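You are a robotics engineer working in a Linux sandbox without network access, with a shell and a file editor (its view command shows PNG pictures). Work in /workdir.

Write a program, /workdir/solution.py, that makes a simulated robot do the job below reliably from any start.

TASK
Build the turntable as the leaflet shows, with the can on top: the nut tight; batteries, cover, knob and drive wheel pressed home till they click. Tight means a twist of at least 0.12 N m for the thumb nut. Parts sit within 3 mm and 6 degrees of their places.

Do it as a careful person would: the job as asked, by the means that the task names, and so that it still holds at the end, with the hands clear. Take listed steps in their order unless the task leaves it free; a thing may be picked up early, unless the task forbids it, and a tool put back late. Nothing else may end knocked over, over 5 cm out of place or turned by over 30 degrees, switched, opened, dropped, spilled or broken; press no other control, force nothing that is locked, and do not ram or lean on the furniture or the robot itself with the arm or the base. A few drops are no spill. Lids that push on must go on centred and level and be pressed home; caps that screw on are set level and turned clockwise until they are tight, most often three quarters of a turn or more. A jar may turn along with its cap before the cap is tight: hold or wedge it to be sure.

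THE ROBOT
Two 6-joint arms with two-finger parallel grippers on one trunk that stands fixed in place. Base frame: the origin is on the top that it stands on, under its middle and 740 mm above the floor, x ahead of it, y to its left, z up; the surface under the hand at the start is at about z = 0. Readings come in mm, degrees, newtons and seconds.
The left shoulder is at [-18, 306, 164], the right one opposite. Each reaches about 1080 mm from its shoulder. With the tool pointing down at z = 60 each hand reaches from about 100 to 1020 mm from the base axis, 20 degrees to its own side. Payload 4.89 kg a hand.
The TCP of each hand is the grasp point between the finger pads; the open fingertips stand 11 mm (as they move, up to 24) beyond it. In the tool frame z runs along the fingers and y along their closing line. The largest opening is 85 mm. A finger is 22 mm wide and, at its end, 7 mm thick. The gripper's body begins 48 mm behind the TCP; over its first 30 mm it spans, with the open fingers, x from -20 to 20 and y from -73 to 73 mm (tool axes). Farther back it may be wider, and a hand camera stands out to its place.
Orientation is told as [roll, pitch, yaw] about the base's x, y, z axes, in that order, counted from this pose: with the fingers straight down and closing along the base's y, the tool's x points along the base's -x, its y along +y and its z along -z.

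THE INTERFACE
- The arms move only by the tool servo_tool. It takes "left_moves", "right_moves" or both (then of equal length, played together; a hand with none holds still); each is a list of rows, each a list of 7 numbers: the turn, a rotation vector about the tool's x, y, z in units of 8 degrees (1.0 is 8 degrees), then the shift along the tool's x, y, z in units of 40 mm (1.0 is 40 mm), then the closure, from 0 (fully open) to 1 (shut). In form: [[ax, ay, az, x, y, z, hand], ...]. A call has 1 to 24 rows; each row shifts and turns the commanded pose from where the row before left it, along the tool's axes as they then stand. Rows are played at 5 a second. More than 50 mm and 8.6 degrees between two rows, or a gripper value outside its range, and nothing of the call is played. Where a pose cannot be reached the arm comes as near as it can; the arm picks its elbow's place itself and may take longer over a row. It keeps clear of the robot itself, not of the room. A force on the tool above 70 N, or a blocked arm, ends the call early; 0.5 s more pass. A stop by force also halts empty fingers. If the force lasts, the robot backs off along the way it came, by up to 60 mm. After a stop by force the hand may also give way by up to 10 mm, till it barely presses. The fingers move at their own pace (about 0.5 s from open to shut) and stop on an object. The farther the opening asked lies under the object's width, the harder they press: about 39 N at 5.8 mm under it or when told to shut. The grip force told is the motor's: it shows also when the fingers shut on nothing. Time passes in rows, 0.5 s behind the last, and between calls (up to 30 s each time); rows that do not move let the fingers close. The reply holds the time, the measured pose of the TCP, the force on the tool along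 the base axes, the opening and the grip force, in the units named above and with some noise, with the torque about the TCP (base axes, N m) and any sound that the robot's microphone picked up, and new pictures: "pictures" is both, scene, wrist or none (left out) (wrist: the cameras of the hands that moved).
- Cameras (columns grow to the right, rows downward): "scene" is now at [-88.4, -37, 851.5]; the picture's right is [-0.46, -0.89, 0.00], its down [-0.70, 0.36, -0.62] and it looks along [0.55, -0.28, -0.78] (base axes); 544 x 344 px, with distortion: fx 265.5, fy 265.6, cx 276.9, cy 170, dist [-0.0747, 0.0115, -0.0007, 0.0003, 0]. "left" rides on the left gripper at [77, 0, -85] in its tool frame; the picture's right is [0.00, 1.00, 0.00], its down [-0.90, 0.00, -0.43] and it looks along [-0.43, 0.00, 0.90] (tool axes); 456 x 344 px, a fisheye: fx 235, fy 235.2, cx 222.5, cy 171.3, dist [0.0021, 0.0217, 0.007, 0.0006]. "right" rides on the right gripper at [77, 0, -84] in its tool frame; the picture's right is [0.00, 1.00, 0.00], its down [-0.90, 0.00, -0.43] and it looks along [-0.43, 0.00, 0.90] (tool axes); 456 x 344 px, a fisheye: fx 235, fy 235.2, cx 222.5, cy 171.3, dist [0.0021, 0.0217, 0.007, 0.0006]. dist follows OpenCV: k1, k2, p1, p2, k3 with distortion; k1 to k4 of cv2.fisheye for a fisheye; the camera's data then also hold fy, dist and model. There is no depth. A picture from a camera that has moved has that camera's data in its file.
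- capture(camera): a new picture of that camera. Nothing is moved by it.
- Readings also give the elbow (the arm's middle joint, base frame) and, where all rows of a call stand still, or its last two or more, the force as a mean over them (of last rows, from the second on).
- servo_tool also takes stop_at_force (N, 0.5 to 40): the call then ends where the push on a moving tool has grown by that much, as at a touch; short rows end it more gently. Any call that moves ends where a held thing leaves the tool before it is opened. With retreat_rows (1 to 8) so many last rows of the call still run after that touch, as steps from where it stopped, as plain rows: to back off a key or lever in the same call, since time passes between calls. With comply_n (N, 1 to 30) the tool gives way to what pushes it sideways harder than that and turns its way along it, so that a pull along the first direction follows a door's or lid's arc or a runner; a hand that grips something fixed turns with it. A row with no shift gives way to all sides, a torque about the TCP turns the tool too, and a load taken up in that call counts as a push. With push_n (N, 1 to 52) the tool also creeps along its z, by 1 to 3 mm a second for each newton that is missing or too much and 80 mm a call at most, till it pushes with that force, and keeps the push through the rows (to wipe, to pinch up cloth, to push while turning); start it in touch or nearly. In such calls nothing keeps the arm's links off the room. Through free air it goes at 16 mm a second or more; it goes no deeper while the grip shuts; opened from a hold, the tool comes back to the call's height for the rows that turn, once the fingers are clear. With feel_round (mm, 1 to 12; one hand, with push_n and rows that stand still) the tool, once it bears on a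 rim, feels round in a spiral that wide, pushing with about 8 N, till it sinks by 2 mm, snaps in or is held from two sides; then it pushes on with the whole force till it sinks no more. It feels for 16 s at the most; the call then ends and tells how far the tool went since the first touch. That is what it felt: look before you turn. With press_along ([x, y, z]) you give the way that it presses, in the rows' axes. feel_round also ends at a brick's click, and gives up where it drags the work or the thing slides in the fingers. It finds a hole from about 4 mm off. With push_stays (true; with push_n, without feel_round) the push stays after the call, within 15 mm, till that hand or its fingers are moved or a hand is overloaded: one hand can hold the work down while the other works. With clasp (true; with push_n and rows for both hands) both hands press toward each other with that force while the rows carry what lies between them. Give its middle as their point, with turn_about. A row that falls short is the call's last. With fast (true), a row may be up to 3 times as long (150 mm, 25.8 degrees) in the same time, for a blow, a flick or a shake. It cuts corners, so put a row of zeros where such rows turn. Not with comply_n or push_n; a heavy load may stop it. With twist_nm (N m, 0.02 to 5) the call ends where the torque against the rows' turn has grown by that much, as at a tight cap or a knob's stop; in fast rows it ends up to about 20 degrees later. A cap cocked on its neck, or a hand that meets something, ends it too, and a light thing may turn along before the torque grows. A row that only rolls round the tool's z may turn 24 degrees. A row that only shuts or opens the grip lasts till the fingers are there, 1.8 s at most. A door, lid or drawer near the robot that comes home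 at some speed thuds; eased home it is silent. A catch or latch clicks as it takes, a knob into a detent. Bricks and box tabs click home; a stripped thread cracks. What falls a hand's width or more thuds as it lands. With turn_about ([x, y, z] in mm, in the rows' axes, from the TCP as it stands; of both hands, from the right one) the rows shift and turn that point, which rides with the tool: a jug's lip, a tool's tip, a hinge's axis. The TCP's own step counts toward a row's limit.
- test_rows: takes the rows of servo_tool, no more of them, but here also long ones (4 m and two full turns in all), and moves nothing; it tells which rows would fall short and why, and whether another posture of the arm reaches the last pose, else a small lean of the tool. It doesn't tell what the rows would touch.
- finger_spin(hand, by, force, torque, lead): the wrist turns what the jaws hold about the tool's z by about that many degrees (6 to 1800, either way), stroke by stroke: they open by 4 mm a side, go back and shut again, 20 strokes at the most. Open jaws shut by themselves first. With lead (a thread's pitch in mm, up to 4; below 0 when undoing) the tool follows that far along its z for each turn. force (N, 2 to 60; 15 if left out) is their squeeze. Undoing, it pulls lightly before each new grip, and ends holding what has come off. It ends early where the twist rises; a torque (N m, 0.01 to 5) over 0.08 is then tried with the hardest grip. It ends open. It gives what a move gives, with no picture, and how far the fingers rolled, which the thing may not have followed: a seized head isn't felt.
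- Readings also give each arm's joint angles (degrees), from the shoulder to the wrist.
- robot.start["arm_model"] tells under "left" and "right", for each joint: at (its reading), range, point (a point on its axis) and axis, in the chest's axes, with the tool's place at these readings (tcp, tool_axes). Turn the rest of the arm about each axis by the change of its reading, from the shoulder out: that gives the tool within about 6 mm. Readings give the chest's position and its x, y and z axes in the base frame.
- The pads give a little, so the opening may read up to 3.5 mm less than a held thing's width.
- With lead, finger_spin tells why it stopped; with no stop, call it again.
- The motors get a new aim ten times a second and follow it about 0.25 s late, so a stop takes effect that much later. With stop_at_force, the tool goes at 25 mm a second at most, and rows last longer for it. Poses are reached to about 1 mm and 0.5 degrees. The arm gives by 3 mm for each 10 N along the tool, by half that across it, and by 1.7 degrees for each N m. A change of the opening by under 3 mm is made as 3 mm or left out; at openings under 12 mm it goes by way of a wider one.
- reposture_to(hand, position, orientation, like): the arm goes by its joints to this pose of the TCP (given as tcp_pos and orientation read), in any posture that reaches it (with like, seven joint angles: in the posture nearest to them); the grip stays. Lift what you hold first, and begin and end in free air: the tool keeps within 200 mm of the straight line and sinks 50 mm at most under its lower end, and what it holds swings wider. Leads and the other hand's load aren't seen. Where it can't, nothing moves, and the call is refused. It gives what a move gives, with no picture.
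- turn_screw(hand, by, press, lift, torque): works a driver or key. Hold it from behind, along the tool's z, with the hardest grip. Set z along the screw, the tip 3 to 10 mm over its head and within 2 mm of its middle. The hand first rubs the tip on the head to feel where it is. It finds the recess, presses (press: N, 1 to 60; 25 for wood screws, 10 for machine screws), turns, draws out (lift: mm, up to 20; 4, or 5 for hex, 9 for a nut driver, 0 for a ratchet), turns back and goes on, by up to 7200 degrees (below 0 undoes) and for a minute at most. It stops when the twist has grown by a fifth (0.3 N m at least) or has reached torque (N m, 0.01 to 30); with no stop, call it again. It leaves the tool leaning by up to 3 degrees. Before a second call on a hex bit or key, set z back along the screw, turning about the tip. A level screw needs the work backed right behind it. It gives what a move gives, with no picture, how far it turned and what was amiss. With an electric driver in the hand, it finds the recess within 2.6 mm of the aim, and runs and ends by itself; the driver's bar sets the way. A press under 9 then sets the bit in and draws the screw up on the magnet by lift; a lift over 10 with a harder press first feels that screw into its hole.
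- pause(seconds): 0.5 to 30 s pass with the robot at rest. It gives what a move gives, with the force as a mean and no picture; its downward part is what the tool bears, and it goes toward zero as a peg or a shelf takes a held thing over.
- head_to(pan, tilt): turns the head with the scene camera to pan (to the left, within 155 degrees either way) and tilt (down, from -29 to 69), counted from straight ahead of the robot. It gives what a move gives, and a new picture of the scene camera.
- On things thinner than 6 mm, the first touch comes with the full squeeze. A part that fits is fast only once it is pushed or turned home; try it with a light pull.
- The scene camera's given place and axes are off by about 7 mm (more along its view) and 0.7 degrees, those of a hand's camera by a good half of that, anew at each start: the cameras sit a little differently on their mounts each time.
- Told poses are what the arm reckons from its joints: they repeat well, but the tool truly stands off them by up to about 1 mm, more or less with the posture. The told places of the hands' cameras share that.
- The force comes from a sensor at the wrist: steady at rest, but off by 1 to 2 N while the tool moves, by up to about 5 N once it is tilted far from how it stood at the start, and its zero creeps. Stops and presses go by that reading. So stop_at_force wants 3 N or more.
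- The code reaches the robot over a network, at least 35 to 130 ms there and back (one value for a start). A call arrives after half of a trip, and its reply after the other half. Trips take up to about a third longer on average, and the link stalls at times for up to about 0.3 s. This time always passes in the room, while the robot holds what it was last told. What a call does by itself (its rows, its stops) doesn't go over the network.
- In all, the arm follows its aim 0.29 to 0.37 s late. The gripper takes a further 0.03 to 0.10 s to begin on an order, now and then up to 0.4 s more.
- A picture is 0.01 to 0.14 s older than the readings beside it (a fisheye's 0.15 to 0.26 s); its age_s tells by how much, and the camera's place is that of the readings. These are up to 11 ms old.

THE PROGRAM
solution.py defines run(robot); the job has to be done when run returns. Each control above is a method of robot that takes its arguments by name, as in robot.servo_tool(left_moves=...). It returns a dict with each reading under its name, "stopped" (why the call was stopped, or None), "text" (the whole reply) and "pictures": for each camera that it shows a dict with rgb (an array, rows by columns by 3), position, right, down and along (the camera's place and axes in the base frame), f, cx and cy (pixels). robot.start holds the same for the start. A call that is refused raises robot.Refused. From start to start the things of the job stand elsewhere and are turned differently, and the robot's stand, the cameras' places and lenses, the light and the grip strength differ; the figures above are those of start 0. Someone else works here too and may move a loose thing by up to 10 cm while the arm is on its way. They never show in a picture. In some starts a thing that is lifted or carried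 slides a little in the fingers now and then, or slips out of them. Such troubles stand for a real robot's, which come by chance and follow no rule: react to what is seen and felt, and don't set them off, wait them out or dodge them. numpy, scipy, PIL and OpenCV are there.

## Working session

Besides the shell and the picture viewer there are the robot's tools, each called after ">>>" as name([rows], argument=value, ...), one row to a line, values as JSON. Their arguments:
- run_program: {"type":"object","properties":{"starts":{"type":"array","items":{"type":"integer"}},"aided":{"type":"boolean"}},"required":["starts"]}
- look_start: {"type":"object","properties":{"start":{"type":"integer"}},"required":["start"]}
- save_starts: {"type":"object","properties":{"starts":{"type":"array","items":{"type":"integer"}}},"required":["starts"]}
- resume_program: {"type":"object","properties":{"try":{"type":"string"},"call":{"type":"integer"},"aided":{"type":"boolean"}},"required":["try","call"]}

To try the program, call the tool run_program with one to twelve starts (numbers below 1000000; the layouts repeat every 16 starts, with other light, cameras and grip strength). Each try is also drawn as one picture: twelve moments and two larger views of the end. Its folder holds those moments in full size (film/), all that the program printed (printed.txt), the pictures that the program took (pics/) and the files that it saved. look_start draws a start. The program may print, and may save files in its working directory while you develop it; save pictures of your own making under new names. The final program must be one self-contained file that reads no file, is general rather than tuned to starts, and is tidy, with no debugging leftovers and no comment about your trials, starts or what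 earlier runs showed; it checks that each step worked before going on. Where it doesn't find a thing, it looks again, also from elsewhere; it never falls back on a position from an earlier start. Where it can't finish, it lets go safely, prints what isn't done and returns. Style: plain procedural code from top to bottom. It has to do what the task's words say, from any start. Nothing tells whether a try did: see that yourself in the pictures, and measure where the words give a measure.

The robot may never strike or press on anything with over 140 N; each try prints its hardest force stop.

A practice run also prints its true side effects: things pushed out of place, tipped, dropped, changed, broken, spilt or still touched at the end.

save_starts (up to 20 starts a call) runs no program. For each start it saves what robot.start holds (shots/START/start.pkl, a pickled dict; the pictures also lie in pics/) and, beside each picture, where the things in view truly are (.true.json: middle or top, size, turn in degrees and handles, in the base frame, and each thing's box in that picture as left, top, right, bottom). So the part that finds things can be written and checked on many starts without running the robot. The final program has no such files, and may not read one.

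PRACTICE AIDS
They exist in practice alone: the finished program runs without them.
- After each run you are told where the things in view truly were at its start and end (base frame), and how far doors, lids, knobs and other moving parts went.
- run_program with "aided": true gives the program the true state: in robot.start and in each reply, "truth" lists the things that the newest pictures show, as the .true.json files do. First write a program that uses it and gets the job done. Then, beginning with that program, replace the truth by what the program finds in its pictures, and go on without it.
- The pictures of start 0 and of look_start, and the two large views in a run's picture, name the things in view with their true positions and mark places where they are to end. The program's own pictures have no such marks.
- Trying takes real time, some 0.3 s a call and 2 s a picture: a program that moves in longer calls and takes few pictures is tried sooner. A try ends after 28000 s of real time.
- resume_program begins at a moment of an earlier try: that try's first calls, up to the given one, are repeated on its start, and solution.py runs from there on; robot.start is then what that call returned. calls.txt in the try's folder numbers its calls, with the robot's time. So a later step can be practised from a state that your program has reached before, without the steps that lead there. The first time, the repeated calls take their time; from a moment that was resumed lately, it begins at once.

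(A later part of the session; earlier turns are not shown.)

```bash
cd /workdir && ls && ls src exp runs && cat src/p0_head.py src/pc_const.py src/p1_motion.py
```

```text
cal0.npy
exp
fitgeo.py
geo.py
kin.py
mont.py
pics
reachfit.py
reachfit2.py
runs
shots
show.py
solution.py
src
start0
v
exp:
d1.py
e1.py
e2.py
e3.py
e4.py
e5.py
e6.py
e7.py
lib0.py

runs:
002_start1
003_start0
004_start0
005_start0
006_start0
007_start0
008_start0
009_start0
010_start14
010_start6

src:
dev.py
p0_head.py
p1_motion.py
p3_plan.py
pc_const.py
"""Builds the display turntable with the right arm, in the order of the leaflet.

Lengths are in mm, angles in degrees. A pose of the hand is [x, y, z, yaw, pitch, roll]: the TCP,
the turn about the vertical, the lean about the closing line, and the lean across it.
"""
from types import SimpleNamespace

import cv2
import numpy as np
from scipy import ndimage
from scipy.optimize import least_squares, linear_sum_assignment
from scipy.spatial.transform import Rotation

DOWN = np.diag([-1.0, 1.0, -1.0])
UP = np.array([0.0, 0.0, 1.0])

rig = SimpleNamespace()


class Trouble(Exception):
    """A step cannot be finished."""

# The base in its own frame: u along its length toward the battery well, v toward its back.
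DECK = 32.0
SPINDLE = np.array([-55.0, 0.0])
SOCKET = np.array([5.3, 56.1])
DIAL = np.array([88.0, -48.0])
WELL = np.array([88.0, 38.0])

# Radius and height of what stands on the table.
SIZE = dict(knob=(12, 17), wheel=(12, 11), nut=(12.5, 12.5), bearing=(12, 10), motor=(12.5, 41),
            plinth=(28, 40), can=(22.5, 128), platter=(70, 22), cover=(42, 16))


# ---------------------------------------------------------------- moving the hand

def axes(pose):
    """The tool's axes as the columns of a matrix."""
    return Rotation.from_euler('ZXY', [pose[3], pose[5], pose[4]], degrees=True).as_matrix() @ DOWN


def wrap(angle, period=360.0):
    return (angle + period / 2) % period - period / 2


def heading(angle):
    return np.array([np.cos(np.radians(angle)), np.sin(np.radians(angle)), 0.0])


def shifted(pose, by):
    return np.r_[pose[:3] + by, pose[3:]]


def backed(pose, by):
    """The pose drawn back along the fingers."""
    return shifted(pose, -by * axes(pose)[:, 2])


def finger_reach(opening):
    """How far the fingertips stand beyond the TCP."""
    return 24.0 - 13.0 * (opening / 85.0) ** 2.8


def measured():
    turn = Rotation.from_euler('xyz', rig.reading['right_orientation'], degrees=True)
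    yaw, roll, pitch = turn.as_euler('ZXY', degrees=True)
    return np.r_[rig.reading['right_tcp_pos'], rig.pose[3] + wrap(yaw - rig.pose[3]), pitch, roll]


def rows_through(poses):
    rows, last = [], rig.pose
    for pose in poses:
        frame = axes(last)
        turn = Rotation.from_matrix(frame.T @ axes(pose)).as_rotvec(degrees=True)
        row = np.r_[turn / 8, frame.T @ (pose[:3] - last[:3]) / 40, 1 - rig.opening / 85]
        rows.append([float(value) for value in row.round(6)])
        last = pose
    return rows


def in_steps(poses, step):
    """Even steps along the way from the commanded pose through the given ones."""
    way = np.array([rig.pose, *poses])
    legs = np.diff(way, axis=0)
    rows = np.maximum(np.linalg.norm(legs[:, :3], axis=1) / step, np.linalg.norm(legs[:, 3:], axis=1) / 7.5)
    marks = np.r_[0, np.cumsum(rows + 1e-9)]
    at = np.linspace(0, marks[-1], int(np.ceil(marks[-1])) + 1)[1:]
    return list(np.array([np.interp(at, marks, column) for column in way.T]).T)


def take_reading(reading):
    rig.reading = reading
    rig.clicked = rig.clicked or 'click' in str(reading.get('sound', ''))


def resync():
    """Take the measured pose for the commanded one, after the robot has changed that itself."""
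    rig.pose, rig.trust = measured(), 1


def play(poses, step=40.0, rest=0, **options):
    """Move through the poses and rest for some rows; returns why it stopped early, or None."""
    steps = in_steps(poses, step) if len(poses) else []
    steps += [steps[-1] if steps else rig.pose] * rest
    while steps:
        part, steps = steps[:24], steps[24:]
        first = rig.pose
        take_reading(rig.robot.servo_tool(right_moves=rows_through(part), **options))
        rig.pose = part[-1]
        if rig.reading['stopped']:
            way = rig.pose[:3] - first[:3]
            if 'as was asked' in rig.reading['stopped'] and way.any():
                share = (measured()[:3] - first[:3]) @ way / (way @ way)
                rig.pose, rig.trust = first + share * (rig.pose - first), min(rig.trust, 3)
            else:
                resync()
            return rig.reading['stopped']
    return None


def move(*poses, step=40.0, rest=2):
    """A move through free air, which has to arrive."""
    stopped = play(poses, step, rest)
    if stopped:
        raise Trouble(f'the arm was stopped ({stopped})')
    error = measured() - rig.pose
    if np.abs(error).max() > 4:
        resync()
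        raise Trouble('the arm fell short of its aim')
    if rest:
        rig.trust = min(rig.trust + 1, 10)
        rig.pose = rig.pose + error / rig.trust


def set_opening(opening):
    """Drive the fingers to an opening; returns the opening that they reach."""
    rig.opening = float(np.clip(opening, 0, 85))
    play([], rest=2)
    return rig.reading['right_opening']


def force():
    return np.array(rig.reading['right_ft_force'])


def park_left_arm(start):
    """Take the left hand up and to its own side, out of the right arm's way."""
    x, y, z = start['left_tcp_pos']
    frame = Rotation.from_euler('xyz', start['left_orientation'], degrees=True).as_matrix() @ DOWN
    rows = []
    for shift, count in (([0, 0, 370 - z], 4), ([380 - x, 260 - y, 0], 14)):
        rows += [[0, 0, 0, *map(float, frame.T @ shift / 40 / count), 0]] * count
    take_reading(rig.robot.servo_tool(left_moves=rows))
```

```bash
cd /workdir && cat src/p3_plan.py src/dev.py exp/d1.py
```

```text
# ---------------------------------------------------------------- choosing poses and ways

def polar(point):
    x, y = point[:2] - rig.shoulder[:2]
    return np.hypot(x, y), np.degrees(np.arctan2(y, x))


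def arm_margin(pose):
    """Roughly how far the arm stays from folding onto itself, and the angle of its last joint."""
    frame = axes(pose)
    tcp = pose[:3] - rig.shoulder
    wrist = tcp - 242 * frame[:, 2]
    swing = np.degrees(np.arctan2(wrist[1], wrist[0]) - np.arcsin(min(1, 127 / np.hypot(*wrist[:2]))))
    side = heading(swing + 90)
    link = np.cross(frame[:, 2], side)
    fold = wrist - 100 * link / np.linalg.norm(link)
    points = np.array([tcp - back * frame[:, 2] for back in (90, 140, 190, 242)] + [tcp + frame @ [85, 0, -100]])
    gaps = np.linalg.norm(points - np.clip(points @ side, 0, 170)[:, None] * side, axis=1)
    margin = min(np.hypot(fold @ heading(swing), fold[2]) - 157, gaps[:4].min() - 143, gaps[4] - 103)
    return margin, swing - pose[3]


def unwound(pose):
    """The same pose, with its yaw counted so that the last joint stays within its range."""
    joint = arm_margin(pose)[1]
    return pose + np.array([0, 0, 0, joint - wrap(joint), 0, 0])


def hand_points(opening):
    """Points on the outside of fingers, linkage, body and camera, in the tool's frame."""
    half, tip = opening / 2, finger_reach(opening)
    points = []
    for x, y, z in ((11, half, tip), (11, half + 7, tip), (9, half + 14, tip - 6), (11, half + 14, tip - 22),
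                    (11, half, tip - 37), (15, half + 28, tip - 44), (15, 45 + half * 0.7, tip - 70),
                    (20, 66 + half * 0.17, -80), (20, 20, -50), (28, 28, -105), (28, 28, -150)):
        points += [(i * x, j * y, z) for i in (-1, 0, 1) for j in (-1, 1)]
    points += [(x, y, z) for x, z in ((70, -84), (98, -98), (55, -110), (-62, -85), (-35, -85)) for y in (-20, 0, 20)]
    return np.array(points)


def to_frame(place, points):
    """Points in the frame of a thing that stands at [x, y, yaw]."""
    offset = points - np.r_[place[:2], 0]
    return np.stack([offset @ heading(place[2]), offset @ heading(place[2] + 90), offset[..., 2]], -1)


def from_frame(place, points):
    points = np.asarray(points, float)
    return (np.r_[place[:2], 0] + points[..., :1] * heading(place[2]) + points[..., 1:2] * heading(place[2] + 90)
            + points[..., 2:] * UP)


def room(points, ignore=()):
    """The least distance of the points from the things on the table."""
    least = 1e3
    for name, place in rig.things.items():
        if name in ignore:
            continue
        u, v, z = to_frame(place, points).T
        if name == 'leaflet':
            gap = np.maximum.reduce([abs(u) - 210, 0.48 * z - 0.88 * v, z - 265])
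        elif name == 'base':
            gap = np.maximum.reduce([abs(u) - 140, abs(v) - 88, z - DECK])
            gap = np.minimum(gap, np.maximum(np.hypot(u - SPINDLE[0], v) - 6, z - 80))
        else:
            radius, height = SIZE[name]
            gap = np.maximum(np.hypot(u, v) - radius, z - height)
        least = min(least, gap.min())
    return least


def hand_room(poses, opening, ignore=()):
    points = hand_points(opening)
    return room(np.vstack([pose[:3] + points @ axes(pose).T for pose in poses]), ignore)


def column(pose, rise, height):
    """The way down to a pose from the given height: along the fingers, the last part straight down."""
    low = shifted(pose, rise * UP)
    return [backed(low, max(0.0, height - low[2]) / -axes(pose)[2, 2]), low, pose]


def swing_between(first, last):
    """A way round the arm's foot, bent outward wherever the arm would fold onto itself."""
    (r0, a0), (r1, a1) = polar(first), polar(last)
    count = int(max(np.linalg.norm(last[:3] - first[:3]) / 25, np.abs(last[3:] - first[3:]).max() / 10)) + 2
    margins = [min(arm_margin(pose)[0], 25) for pose in (first, last)]
    way = []
    for share in np.linspace(0, 1, count)[1:-1]:
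        pose = first + share * (last - first)
        outward = heading(a0 + share * (a1 - a0))
        pose[:2] = rig.shoulder[:2] + (r0 + share * (r1 - r0)) * outward[:2]
        wanted = min(25, margins[0] + 150 * share, margins[1] + 150 * (1 - share))
        for _ in range(40):
            if arm_margin(pose)[0] >= wanted:
                break
            pose = shifted(pose, 4 * outward)
        way.append(pose)
    return way + [last]


def route(goal, load=0.0):
    """The lowest clear way to a pose in free air; load is how far a held thing hangs below the TCP."""
    for height in range(int(max(rig.pose[2], goal[2])), 400, 15):
        first, last = column(rig.pose, 0, height)[0], column(goal, 0, height)[0]
        way = [first] + swing_between(first, last)
        under = np.array([pose[:3] - max(load, 24) * UP for pose in way])
        if hand_room(way, rig.opening) > 12 and room(under) > 25:
            break
    return way + [goal]


def in_reach(poses):
    """Whether the arm gets to the first pose and on through the others, with a little to spare."""
    way = swing_between(column(rig.pose, 0, poses[0][2])[0], poses[0])
    way = way[::-max(1, len(way) // 8)][::-1] + poses[1:]
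    inward = -4 * heading(polar(poses[-1])[1])
    way += [shifted(poses[-1], inward - 3 * UP), shifted(poses[-2], inward)]
    return 'every row is in reach' in rig.robot.test_rows(right_moves=rows_through(way))['text']


def travel(goal, load=0.0, rest=2):
    move(*route(goal, load), rest=rest)

# ---- dev
import pickle
DEV=SimpleNamespace(shots=[],errs=[])
TN={'turntable base':'base','speed knob':'knob','drive wheel':'wheel','thumb nut':'nut','ball bearing':'bearing','motor':'motor','plinth':'plinth','display can':'can','platter':'platter','battery cover':'cover'}
def dsnap(tag):
    r=rig.robot.capture(camera='right')
    DEV.shots.append(dict(tag=tag,pic=r['pictures']['right'],pose=measured(),opening=rig.reading['right_opening'],truth=r.get('truth')))
    return r
def dsave(): pickle.dump(DEV.shots,open('shots.pkl','wb'))
def dtruth(r):
    for t in r['truth']:
        if t['name'] in TN: rig.things[TN[t['name']]]=np.array([*t['centre'][:2],t['yaw']])
        elif t['name']=='turntable leaflet':
            rig.things['leaflet']=np.r_[(np.array(t['centre'])-96.5*heading(t['yaw']+90))[:2],t['yaw']]
    DEV.truth=r['truth']
def begin(robot):
    start=robot.start
    rig.robot,rig.reading,rig.clicked,rig.things=robot,start,False,{}
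    rig.opening=85.0; rig.pose=np.zeros(6); resync(); rig.trust=4
    rig.shoulder=np.array(start['arm_model']['right']['point'][0])+start['chest position']
    park_left_arm(start)
def vis(p):
    p=unwound(np.array(p,float)); tgt=p.copy(); travel(p); e=measured()-tgt; DEV.errs.append(e)
def hover(name,xy,z,yaws,op,rolls=(0,)):
    C=[]
    for yaw in yaws:
        for pitch in range(-35,36,5):
            for roll in rolls:
                p=unwound(np.array([*xy,z,yaw,pitch,roll],float)); p=backed(p,22)
                col=column(p,0,130); m,j=arm_margin(p)
                if m<3 or abs(j)>160: continue
                C.append((np.hypot(pitch,roll)+abs(wrap(yaw))/60,p))
    C.sort(key=lambda c:c[0]);n=0
    for c,p in C:
        col=column(p,0,130)
        if hand_room([backed(p,b) for b in (0,20,40,70)],op,[name])<4: continue
        n+=1
        if in_reach(col): break
    else:
        print(name,'NO POSE');return
    print(name,round(polar(np.array(xy))[0]),p[3:].round(),'tests',n)
    rig.opening=op
    vis(col[0]); dtruth(dsnap(name+'_high'))
    move(backed(p,30),rest=2); dtruth(dsnap(name+'_low')); move(col[0],rest=0)
def run(robot):
    begin(robot)
    try:
        move(shifted(rig.pose,(310-rig.pose[2])*UP),rest=0)
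        for k,p in enumerate([(200,-790,300,0,20,0),(430,-770,300,0,20,0),(400,-500,300,0,10,0),(450,-220,300,0,15,0),(290,-220,260,0,20,0)]):
            vis(p); dtruth(dsnap('survey%d'%k))
        b=rig.things['base']; T=[t for s in DEV.shots for t in s['truth']]
        for k,(u,v,z,yaw,pitch) in enumerate([(20,30,170,90,0),(40,20,130,180,0),(60,0,130,0,0),(40,-20,130,-90,0),(50,70,130,90,25)]):
            p=np.r_[from_frame(b,[u,v,z]),b[2]+yaw,pitch,0]
            while arm_margin(p)[0]<15: p=shifted(p,5*heading(polar(p)[1]))
            vis(p); dtruth(dsnap('cal%d'%k))
        seen=set()
        for t in T:
            if t['name'] in('battery','roller') and tuple(t['centre']) not in seen:
                seen.add(tuple(t['centre']))
                if t['name']=='roller' and len([s for s in seen if s[2]==16])in(2,3): continue
                hover(t['name'],t['centre'][:2],t['centre'][2],[t['yaw'],t['yaw']+180],24,(0,5,-5,10,-10))
        for name,z,op in [('platter',14,55),('motor',24,40),('knob',8,40),('wheel',5,40),('nut',6,40),('bearing',5,40),('cover',10,28),('plinth',25,70),('can',100,65)]:
            b=rig.things[name]
            hover(name,b[:2],z,[b[2],b[2]+180] if name=='cover' else range(-180,180,15),op)
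    except Trouble as e: print('TROUBLE',e,rig.pose)
    E=np.array(DEV.errs); print('err mean',E.mean(0).round(2),'std',E.std(0).round(2),'max',abs(E).max(0).round(2))
    print('leaflet',rig.things.get('leaflet'))
    dsave()
```

```bash
cd /workdir && cat geo.py fitgeo.py show.py
```

```text
import numpy as np, cv2, pickle
from scipy.spatial.transform import Rotation as Rot
from scipy.optimize import least_squares
from scipy import ndimage as ndi
def camRT(pic,cal=None):
    R=np.array([pic['right'],pic['down'],pic['along']],float).T
    U,_,Vt=np.linalg.svd(R);R=U@Vt
    t=np.array(pic['position'],float)
    if cal is not None:
        t=t+R@cal[:3]; R=R@Rot.from_rotvec(cal[3:6],degrees=True).as_matrix()
    return R,t
def proj(pic,P,cal=None):
    R,t=camRT(pic,cal); c=(np.asarray(P,float)-t)@R
    r=np.hypot(c[...,0],c[...,1])+1e-9; th=np.arctan2(r,c[...,2]); k=pic['dist']; t2=th*th
    s=th*(1+t2*(k[0]+t2*(k[1]+t2*(k[2]+t2*k[3]))))/r
    f=1;dx=dy=0
    if cal is not None and len(cal)>6: f=1+cal[6]/100;dx=cal[7];dy=cal[8]
    return np.stack([pic['cx']+dx+f*pic['f']*s*c[...,0],pic['cy']+dy+f*pic['fy']*s*c[...,1]],-1)
def ray(pic,uv,cal=None):
    R,t=camRT(pic,cal); uv=np.asarray(uv,float)
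    x=(uv[...,0]-pic['cx'])/pic['f'];y=(uv[...,1]-pic['cy'])/pic['fy'];d=np.hypot(x,y)+1e-12;th=d.copy();k=pic['dist']
    for _ in range(12):
        t2=th*th; th=d/(1+t2*(k[0]+t2*(k[1]+t2*(k[2]+t2*k[3]))))
    return t,np.stack([np.sin(th)*x/d,np.sin(th)*y/d,np.cos(th)],-1)@R.T
def loc(b,P):
    P=np.asarray(P,float);a=np.radians(b[2]);c,s=np.cos(a),np.sin(a)
    return np.stack([b[0]+c*P[...,0]-s*P[...,1],b[1]+s*P[...,0]+c*P[...,1],P[...,2]],-1)
def sample(pic,P,cal=None,interp=cv2.INTER_CUBIC):
    uv=proj(pic,P,cal).astype(np.float32)
    return cv2.remap(pic['rgb'],uv[...,0],uv[...,1],interp)
def ortho(pic,b,z,u0,u1,v0,v1,s,cal=None):
    U,V=np.meshgrid(np.arange(u0,u1,1/s),np.arange(v1,v0,-1/s))
    return sample(pic,loc(b,np.stack([U,V,U*0+z],-1)),cal)
def grid(im,u0,u1,v0,v1,s,step=10,col=(0,255,255)):
    im=np.ascontiguousarray(im)
    for u in np.arange(np.ceil(u0/step)*step,u1,step):
        for v in np.arange(np.ceil(v0/step)*step,v1,step):
            cv2.circle(im,(int(round((u-u0)*s)),int(round((v1-v)*s))),1,col,-1)
        cv2.putText(im,'%g'%u,(int((u-u0)*s)-8,10),0,0.33,col,1)
    for v in np.arange(np.ceil(v0/step)*step,v1,step):
        cv2.putText(im,'%g'%v,(0,int((v1-v)*s)+4),0,0.33,col,1)
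    return im
from geo import *
import sys
def chans(pic):
    if 'lum' not in pic:
        f=pic['rgb'].astype(np.float32)
        pic['lum']=f.mean(2); pic['grn']=f[...,1]-(f[...,0]+f[...,2])/2
def fingers(pic):
    m=np.zeros((344,456),np.uint8)
    cv2.fillPoly(m,[np.array([[0,255],[60,238],[100,225],[122,190],[160,195],[160,290],[150,343],[0,343]]),np.array([[455,255],[390,238],[350,225],[325,190],[288,195],[288,290],[300,343],[455,343]]),np.array([[140,295],[310,295],[310,343],[140,343]])],1)
    yy,xx=np.mgrid[:344,:456]; m|=np.hypot(xx-pic['cx'],yy-pic['cy'])>255
    m[:4]=1;m[-4:]=1;m[:,:4]=1;m[:,-4:]=1
    return m
def measure(pic,P,N,ch,sign,cal,w=4,ridge=False):
    T=np.cross(N,[0,0,1.])
    uv=proj(pic,P,cal); t=proj(pic,P+T*.1,cal)-uv; t/=np.linalg.norm(t,axis=1)[:,None]
    n=np.stack([t[:,1],-t[:,0]],1); n*=np.sign(((proj(pic,P+N*.1,cal)-uv)*n).sum(1))[:,None]
    s=np.arange(-w-3,w+3.01,.25)
    q=uv[:,None,None]+s[None,None,:,None]*n[:,None,None]+np.array([-1,0,1])[None,:,None,None]*t[:,None,None]
    v=ndi.map_coordinates(pic[ch],[q[...,1],q[...,0]],order=1,mode='nearest').mean(1)
    g=sign*ndi.gaussian_filter1d(v,3.2,axis=1,order=2 if ridge else 1)*4
    g[:,:12]=0;g[:,-12:]=0
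    k=g.argmax(1).clip(1,len(s)-2);i=np.arange(len(P));a,b,c=g[i,k-1],g[i,k],g[i,k+1]
    off=s[k]+.25*.5*(a-c)/np.minimum(a-2*b+c,-1e-6)
    m=fingers(pic);ok=(k>12)&(k<len(s)-13)&(m[uv[:,1].clip(0,343).astype(int),uv[:,0].clip(0,455).astype(int)]==0)
    return uv+off[:,None]*n,n,b*ok
names='tx ty tz rx ry rz f cx cy bx by ba zt u0 u1 v0 v1 hu hv hr du dv bias_l bias_g'.split()
def model(x):
    p=dict(zip(names,x));z=p['zt'];out=[]
    def seg(a,b,n,k): 
        t=np.linspace(0,1,k)[:,None];P=np.array(a)*(1-t)+np.array(b)*t;return np.c_[P,np.full(k,z)],np.tile([*n,0.],(k,1))
    u0,u1,v0,v1=p['u0'],p['u1'],p['v0'],p['v1']
    L=[seg((u0,v0+4),(u0,v1-4),(-1,0),14),seg((u1,v0+4),(u1,v1-4),(1,0),14),seg((u0+4,v0),(u1-4,v0),(0,-1),14),seg((u0+4,v1),(u1-4,v1),(0,1),14)]
    a=np.linspace(0,2*np.pi,30,endpoint=False);n=np.c_[np.cos(a),np.sin(a),0*a]
    L.append((np.array([p['hu'],p['hv'],z])+p['hr']*n,n))
    out.append((np.vstack([l[0] for l in L]),np.vstack([l[1] for l in L]),'lum',1,False))
    L=[seg((-140,-70),(-140,70),(-1,0),20),seg((140,-70),(140,70),(1,0),20),seg((-122,-88),(122,-88),(0,-1),30),seg((-122,88),(122,88),(0,1),30)]
    out.append((np.vstack([l[0] for l in L]),np.vstack([l[1] for l in L]),'grn',1,False))
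    a=np.radians(np.linspace(-10,190,11));n=np.c_[np.cos(a),np.sin(a),0*a]
    out.append((np.array([p['du'],p['dv'],z])+18*n,np.cross(n,[0,0,1.]),'lum',-1,True))
    return [(loc(x[9:12],P),loc((0,0,x[11]),N),*r) for P,N,*r in out]
def fit(pics,x0,free,its=(6,4,3,2,2)):
    x=np.array(x0,float);fi=[names.index(n) for n in free]
    for pic in pics: chans(pic)
    for w in its:
        obs=[]
        for pic in pics:
            for k,(P,N,ch,sg,ridge) in enumerate(model(x)):
                if ridge and w>2: continue
                uv,n,st=measure(pic,P,N,ch,sg,x[:9],w,ridge)
                ok=st>(0.5 if ridge else 2.0)
                if k==1: ok&=((P-pic['position'])*N).sum(1)>5
                obs.append((pic,k,ok,uv[ok],n[ok]))
        def res(y,split=False):
            xx=x.copy();xx[fi]=y;M=model(xx)
            r=[((uv-proj(pic,M[k][0][ok],xx[:9]))*n).sum(1)-[xx[-2],xx[-1],0][k] for pic,k,ok,uv,n in obs]
            return r if split else np.concatenate(r)
        r=least_squares(res,x[fi],loss='cauchy',f_scale=.3 if w<4 else 1);x[fi]=r.x
    rs=res(x[fi],True)
    print({n:round(float(v),2) for n,v in zip(names,x)})
    for k in range(3): print(k,[round(float(np.median(np.abs(r))),2) for r,o in zip(rs,obs) if o[1]==k and len(r)])
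    return x
if __name__=='__main__':
    d=pickle.load(open('runs/005_start0/shots.pkl','rb'));pics=[d[k]['pic'] for k in d]
    x0=[0]*9+[306,-493,-97,30,62,114,7,68,5.5,55,13,88,-48,0,0]
    x=fit(pics,x0,[n for n in names if n not in('f','cx','cy','tz')],(8,6,4,3,2,2))
    x2=fit(pics,x,[n for n in names if n not in('f','cx','cy')],(2,2))
    x3=fit(pics,x2,names,(2,2))
    np.save('cal0.npy',x3)
import pickle,sys,cv2,numpy as np
# show.py pkl out scale cols flip names...
d=pickle.load(open(sys.argv[1],'rb')); sc=float(sys.argv[3]); cols=int(sys.argv[4]); flip=int(sys.argv[5])
ims=[]
for n in sys.argv[6:]:
    im=d[n]['pic']['rgb'][:,:,::-1]
    if flip: im=im[::-1,::-1]
    im=cv2.resize(im,None,fx=sc,fy=sc,interpolation=cv2.INTER_CUBIC)
    cv2.putText(im,n,(5,20),0,0.7,(0,255,255),2); ims.append(im)
while len(ims)%cols: ims.append(ims[0]*0)
cv2.imwrite(sys.argv[2],np.vstack([np.hstack(ims[i:i+cols]) for i in range(0,len(ims),cols)]))
```

```bash
cd /workdir && cat runs/010_start14/printed.txt | head -60; cat > sh2.py <<'E'
import pickle,sys,cv2,numpy as np
# sh2.py pkl out scale cols tags/indices...
d=pickle.load(open(sys.argv[1],'rb')); sc=float(sys.argv[3]); cols=int(sys.argv[4])
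ims=[]
for n in sys.argv[5:]:
    S=[(int(n),d[int(n)])] if n.lstrip('-').isdigit() else [(i,s) for i,s in enumerate(d) if s['tag'].startswith(n) or s['tag'].endswith(n)]
    for i,s in S:
        im=np.ascontiguousarray(s['pic']['rgb'][:,:,::-1])
        im=cv2.resize(im,None,fx=sc,fy=sc,interpolation=cv2.INTER_CUBIC)
        cv2.putText(im,'%d %s'%(i,s['tag']),(5,20),0,0.6,(0,255,255),2); ims.append(im)
while len(ims)%cols: ims.append(ims[0]*0)
cv2.imwrite(sys.argv[2],np.vstack([np.hstack(ims[i:i+cols]) for i in range(0,len(ims),cols)]))
E
python sh2.py runs/010_start14/shots.pkl v/a.png 1.2 3 survey cal0
```

```text
roller 272 [-54.   0.   0.] tests 1
roller 244 [-54.   0.  -5.] tests 1
battery 205 [-54.   0. -10.] tests 1
battery 180 [126. -10.  10.] tests 1
platter 487 [-0.  0.  0.] tests 1
motor 146 [-240.  -20.    0.] tests 1
knob 345 [0. 0. 0.] tests 1
wheel 371 [0. 0. 0.] tests 1
nut 290 [0. 0. 0.] tests 1
bearing 366 [0. 0. 0.] tests 1
cover 558 [-72.   0.   0.] tests 1
plinth 442 [0. 0. 0.] tests 1
can 579 [0. 0. 0.] tests 1
err mean [-0.15  0.08 -0.26  0.03  0.04  0.02] std [0.36 0.42 0.28 0.12 0.15 0.11] max [0.77 1.1  0.8  0.3  0.5  0.2 ]
leaflet [ 567.51469742 -477.68415722  -89.        ]
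```

View /workdir/v/a.png

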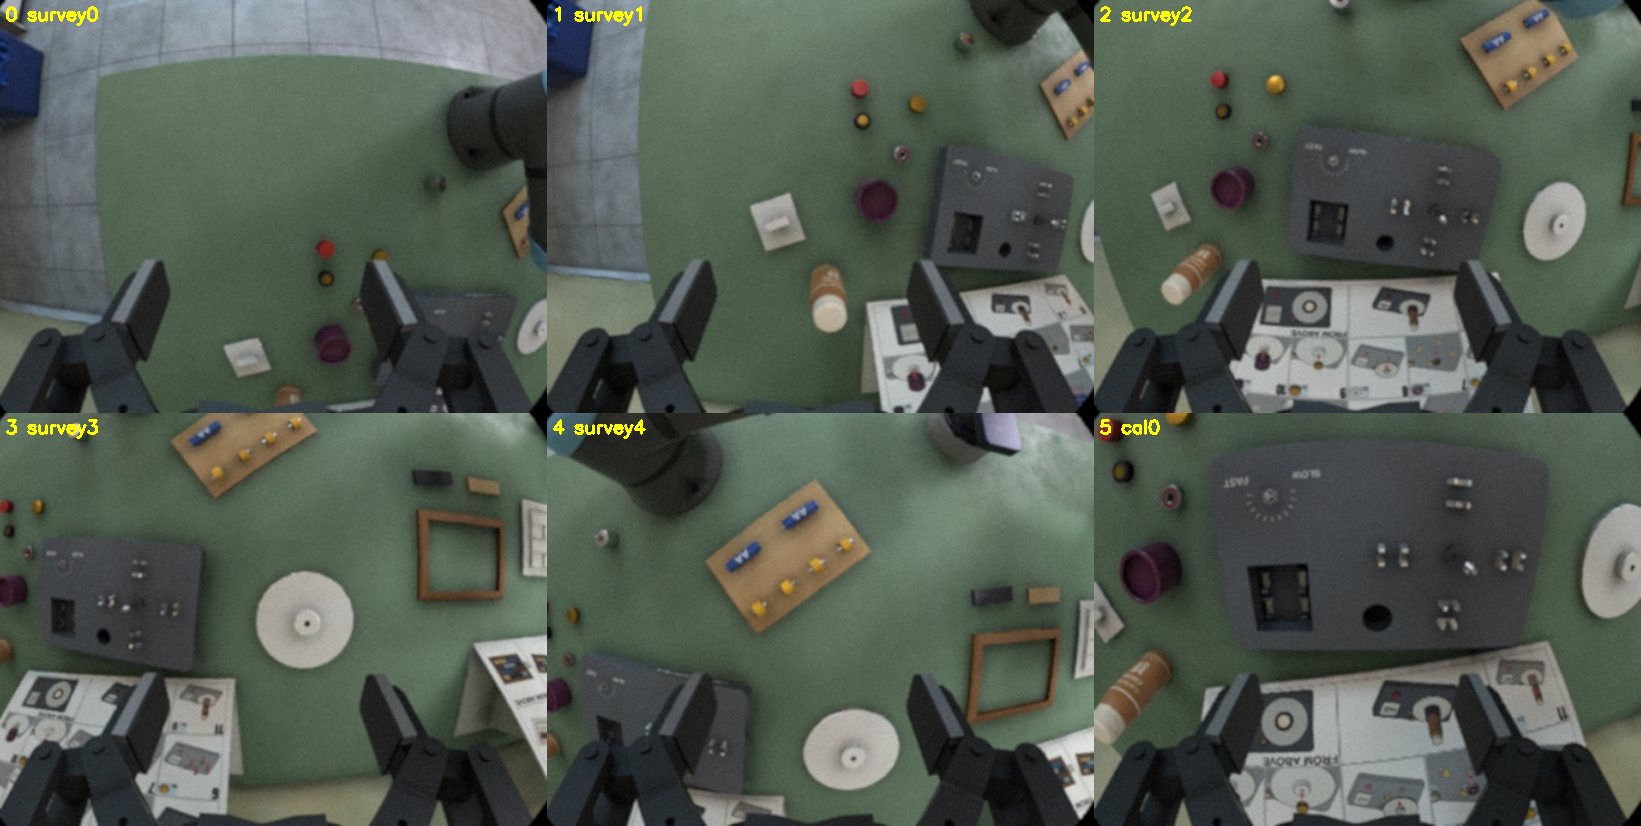

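```bash
cd /workdir && python sh2.py runs/010_start14/shots.pkl v/a.png 1.0 4 _low; python - <<'E'
import pickle
d=pickle.load(open('/workdir/runs/010_start14/shots.pkl','rb'))
for t in d[2]['truth']: print(t)
E
```

```text
{'name': 'turntable base', 'centre': [437.0, -453.0, 40.0], 'size': [280.0, 176.0, 80.0], 'yaw': -98.0, 'tilt': 0, 'foot_top_z': [0.0, 80.0]}
{'name': 'motor', 'centre': [159.0, -528.0, 21.0], 'size': [25.0, 25.0, 41.0], 'yaw': 166.0, 'tilt': 0, 'foot_top_z': [0.0, 41.0]}
{'name': 'roller', 'centre': [187.0, -180.0, 16.0], 'size': [23.0, 16.0, 16.0], 'yaw': -54.0, 'tilt': 3, 'foot_top_z': [8.0, 24.0]}
{'name': 'roller', 'centre': [213.0, -216.0, 16.0], 'size': [23.0, 16.0, 16.0], 'yaw': -54.0, 'tilt': 3, 'foot_top_z': [8.0, 24.0]}
{'name': 'roller', 'centre': [239.0, -251.0, 16.0], 'size': [23.0, 16.0, 16.0], 'yaw': -54.0, 'tilt': 3, 'foot_top_z': [8.0, 24.0]}
{'name': 'roller', 'centre': [265.0, -287.0, 16.0], 'size': [23.0, 16.0, 16.0], 'yaw': -54.0, 'tilt': 3, 'foot_top_z': [8.0, 24.0]}
{'name': 'ball bearing', 'centre': [350.0, -643.0, 5.0], 'size': [24.0, 24.0, 10.0], 'yaw': -171.0, 'tilt': 0, 'foot_top_z': [0.0, 10.0]}
{'name': 'platter', 'centre': [474.0, -164.0, 11.0], 'size': [140.0, 140.0, 22.0], 'yaw': 158.0, 'tilt': 0, 'foot_top_z': [0.0, 22.0]}
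{'name': 'plinth', 'centre': [414.0, -685.0, 20.0], 'size': [56.0, 56.0, 40.0], 'yaw': 171.0, 'tilt': 0, 'foot_top_z': [0.0, 40.0]}
{'name': 'display can', 'centre': [534.0, -752.0, 64.0], 'size': [45.0, 45.0, 128.0], 'yaw': -114.0, 'tilt': 0, 'foot_top_z': [0.0, 128.0]}
{'name': 'battery', 'centre': [149.0, -236.0, 15.0], 'size': [49.0, 14.0, 14.0], 'yaw': -54.0, 'tilt': 3, 'foot_top_z': [8.0, 23.0]}
{'name': 'battery', 'centre': [200.0, -307.0, 15.0], 'size': [49.0, 14.0, 14.0], 'yaw': -54.0, 'tilt': 3, 'foot_top_z': [8.0, 23.0]}
{'name': 'battery cover', 'centre': [449.0, -821.0, 8.0], 'size': [61.0, 69.0, 16.0], 'yaw': -72.0, 'tilt': 0, 'foot_top_z': [0.0, 17.0]}
{'name': 'speed knob', 'centre': [256.0, -704.0, 9.0], 'size': [24.0, 24.0, 17.0], 'yaw': 165.0, 'tilt': 0, 'foot_top_z': [0.0, 17.0]}
{'name': 'drive wheel', 'centre': [303.0, -700.0, 6.0], 'size': [24.0, 24.0, 11.0], 'yaw': -175.0, 'tilt': 0, 'foot_top_z': [0.0, 11.0]}
{'name': 'thumb nut', 'centre': [273.0, -617.0, 6.0], 'size': [25.0, 25.0, 12.0], 'yaw': -142.0, 'tilt': 0, 'foot_top_z': [0.0, 13.0]}
```

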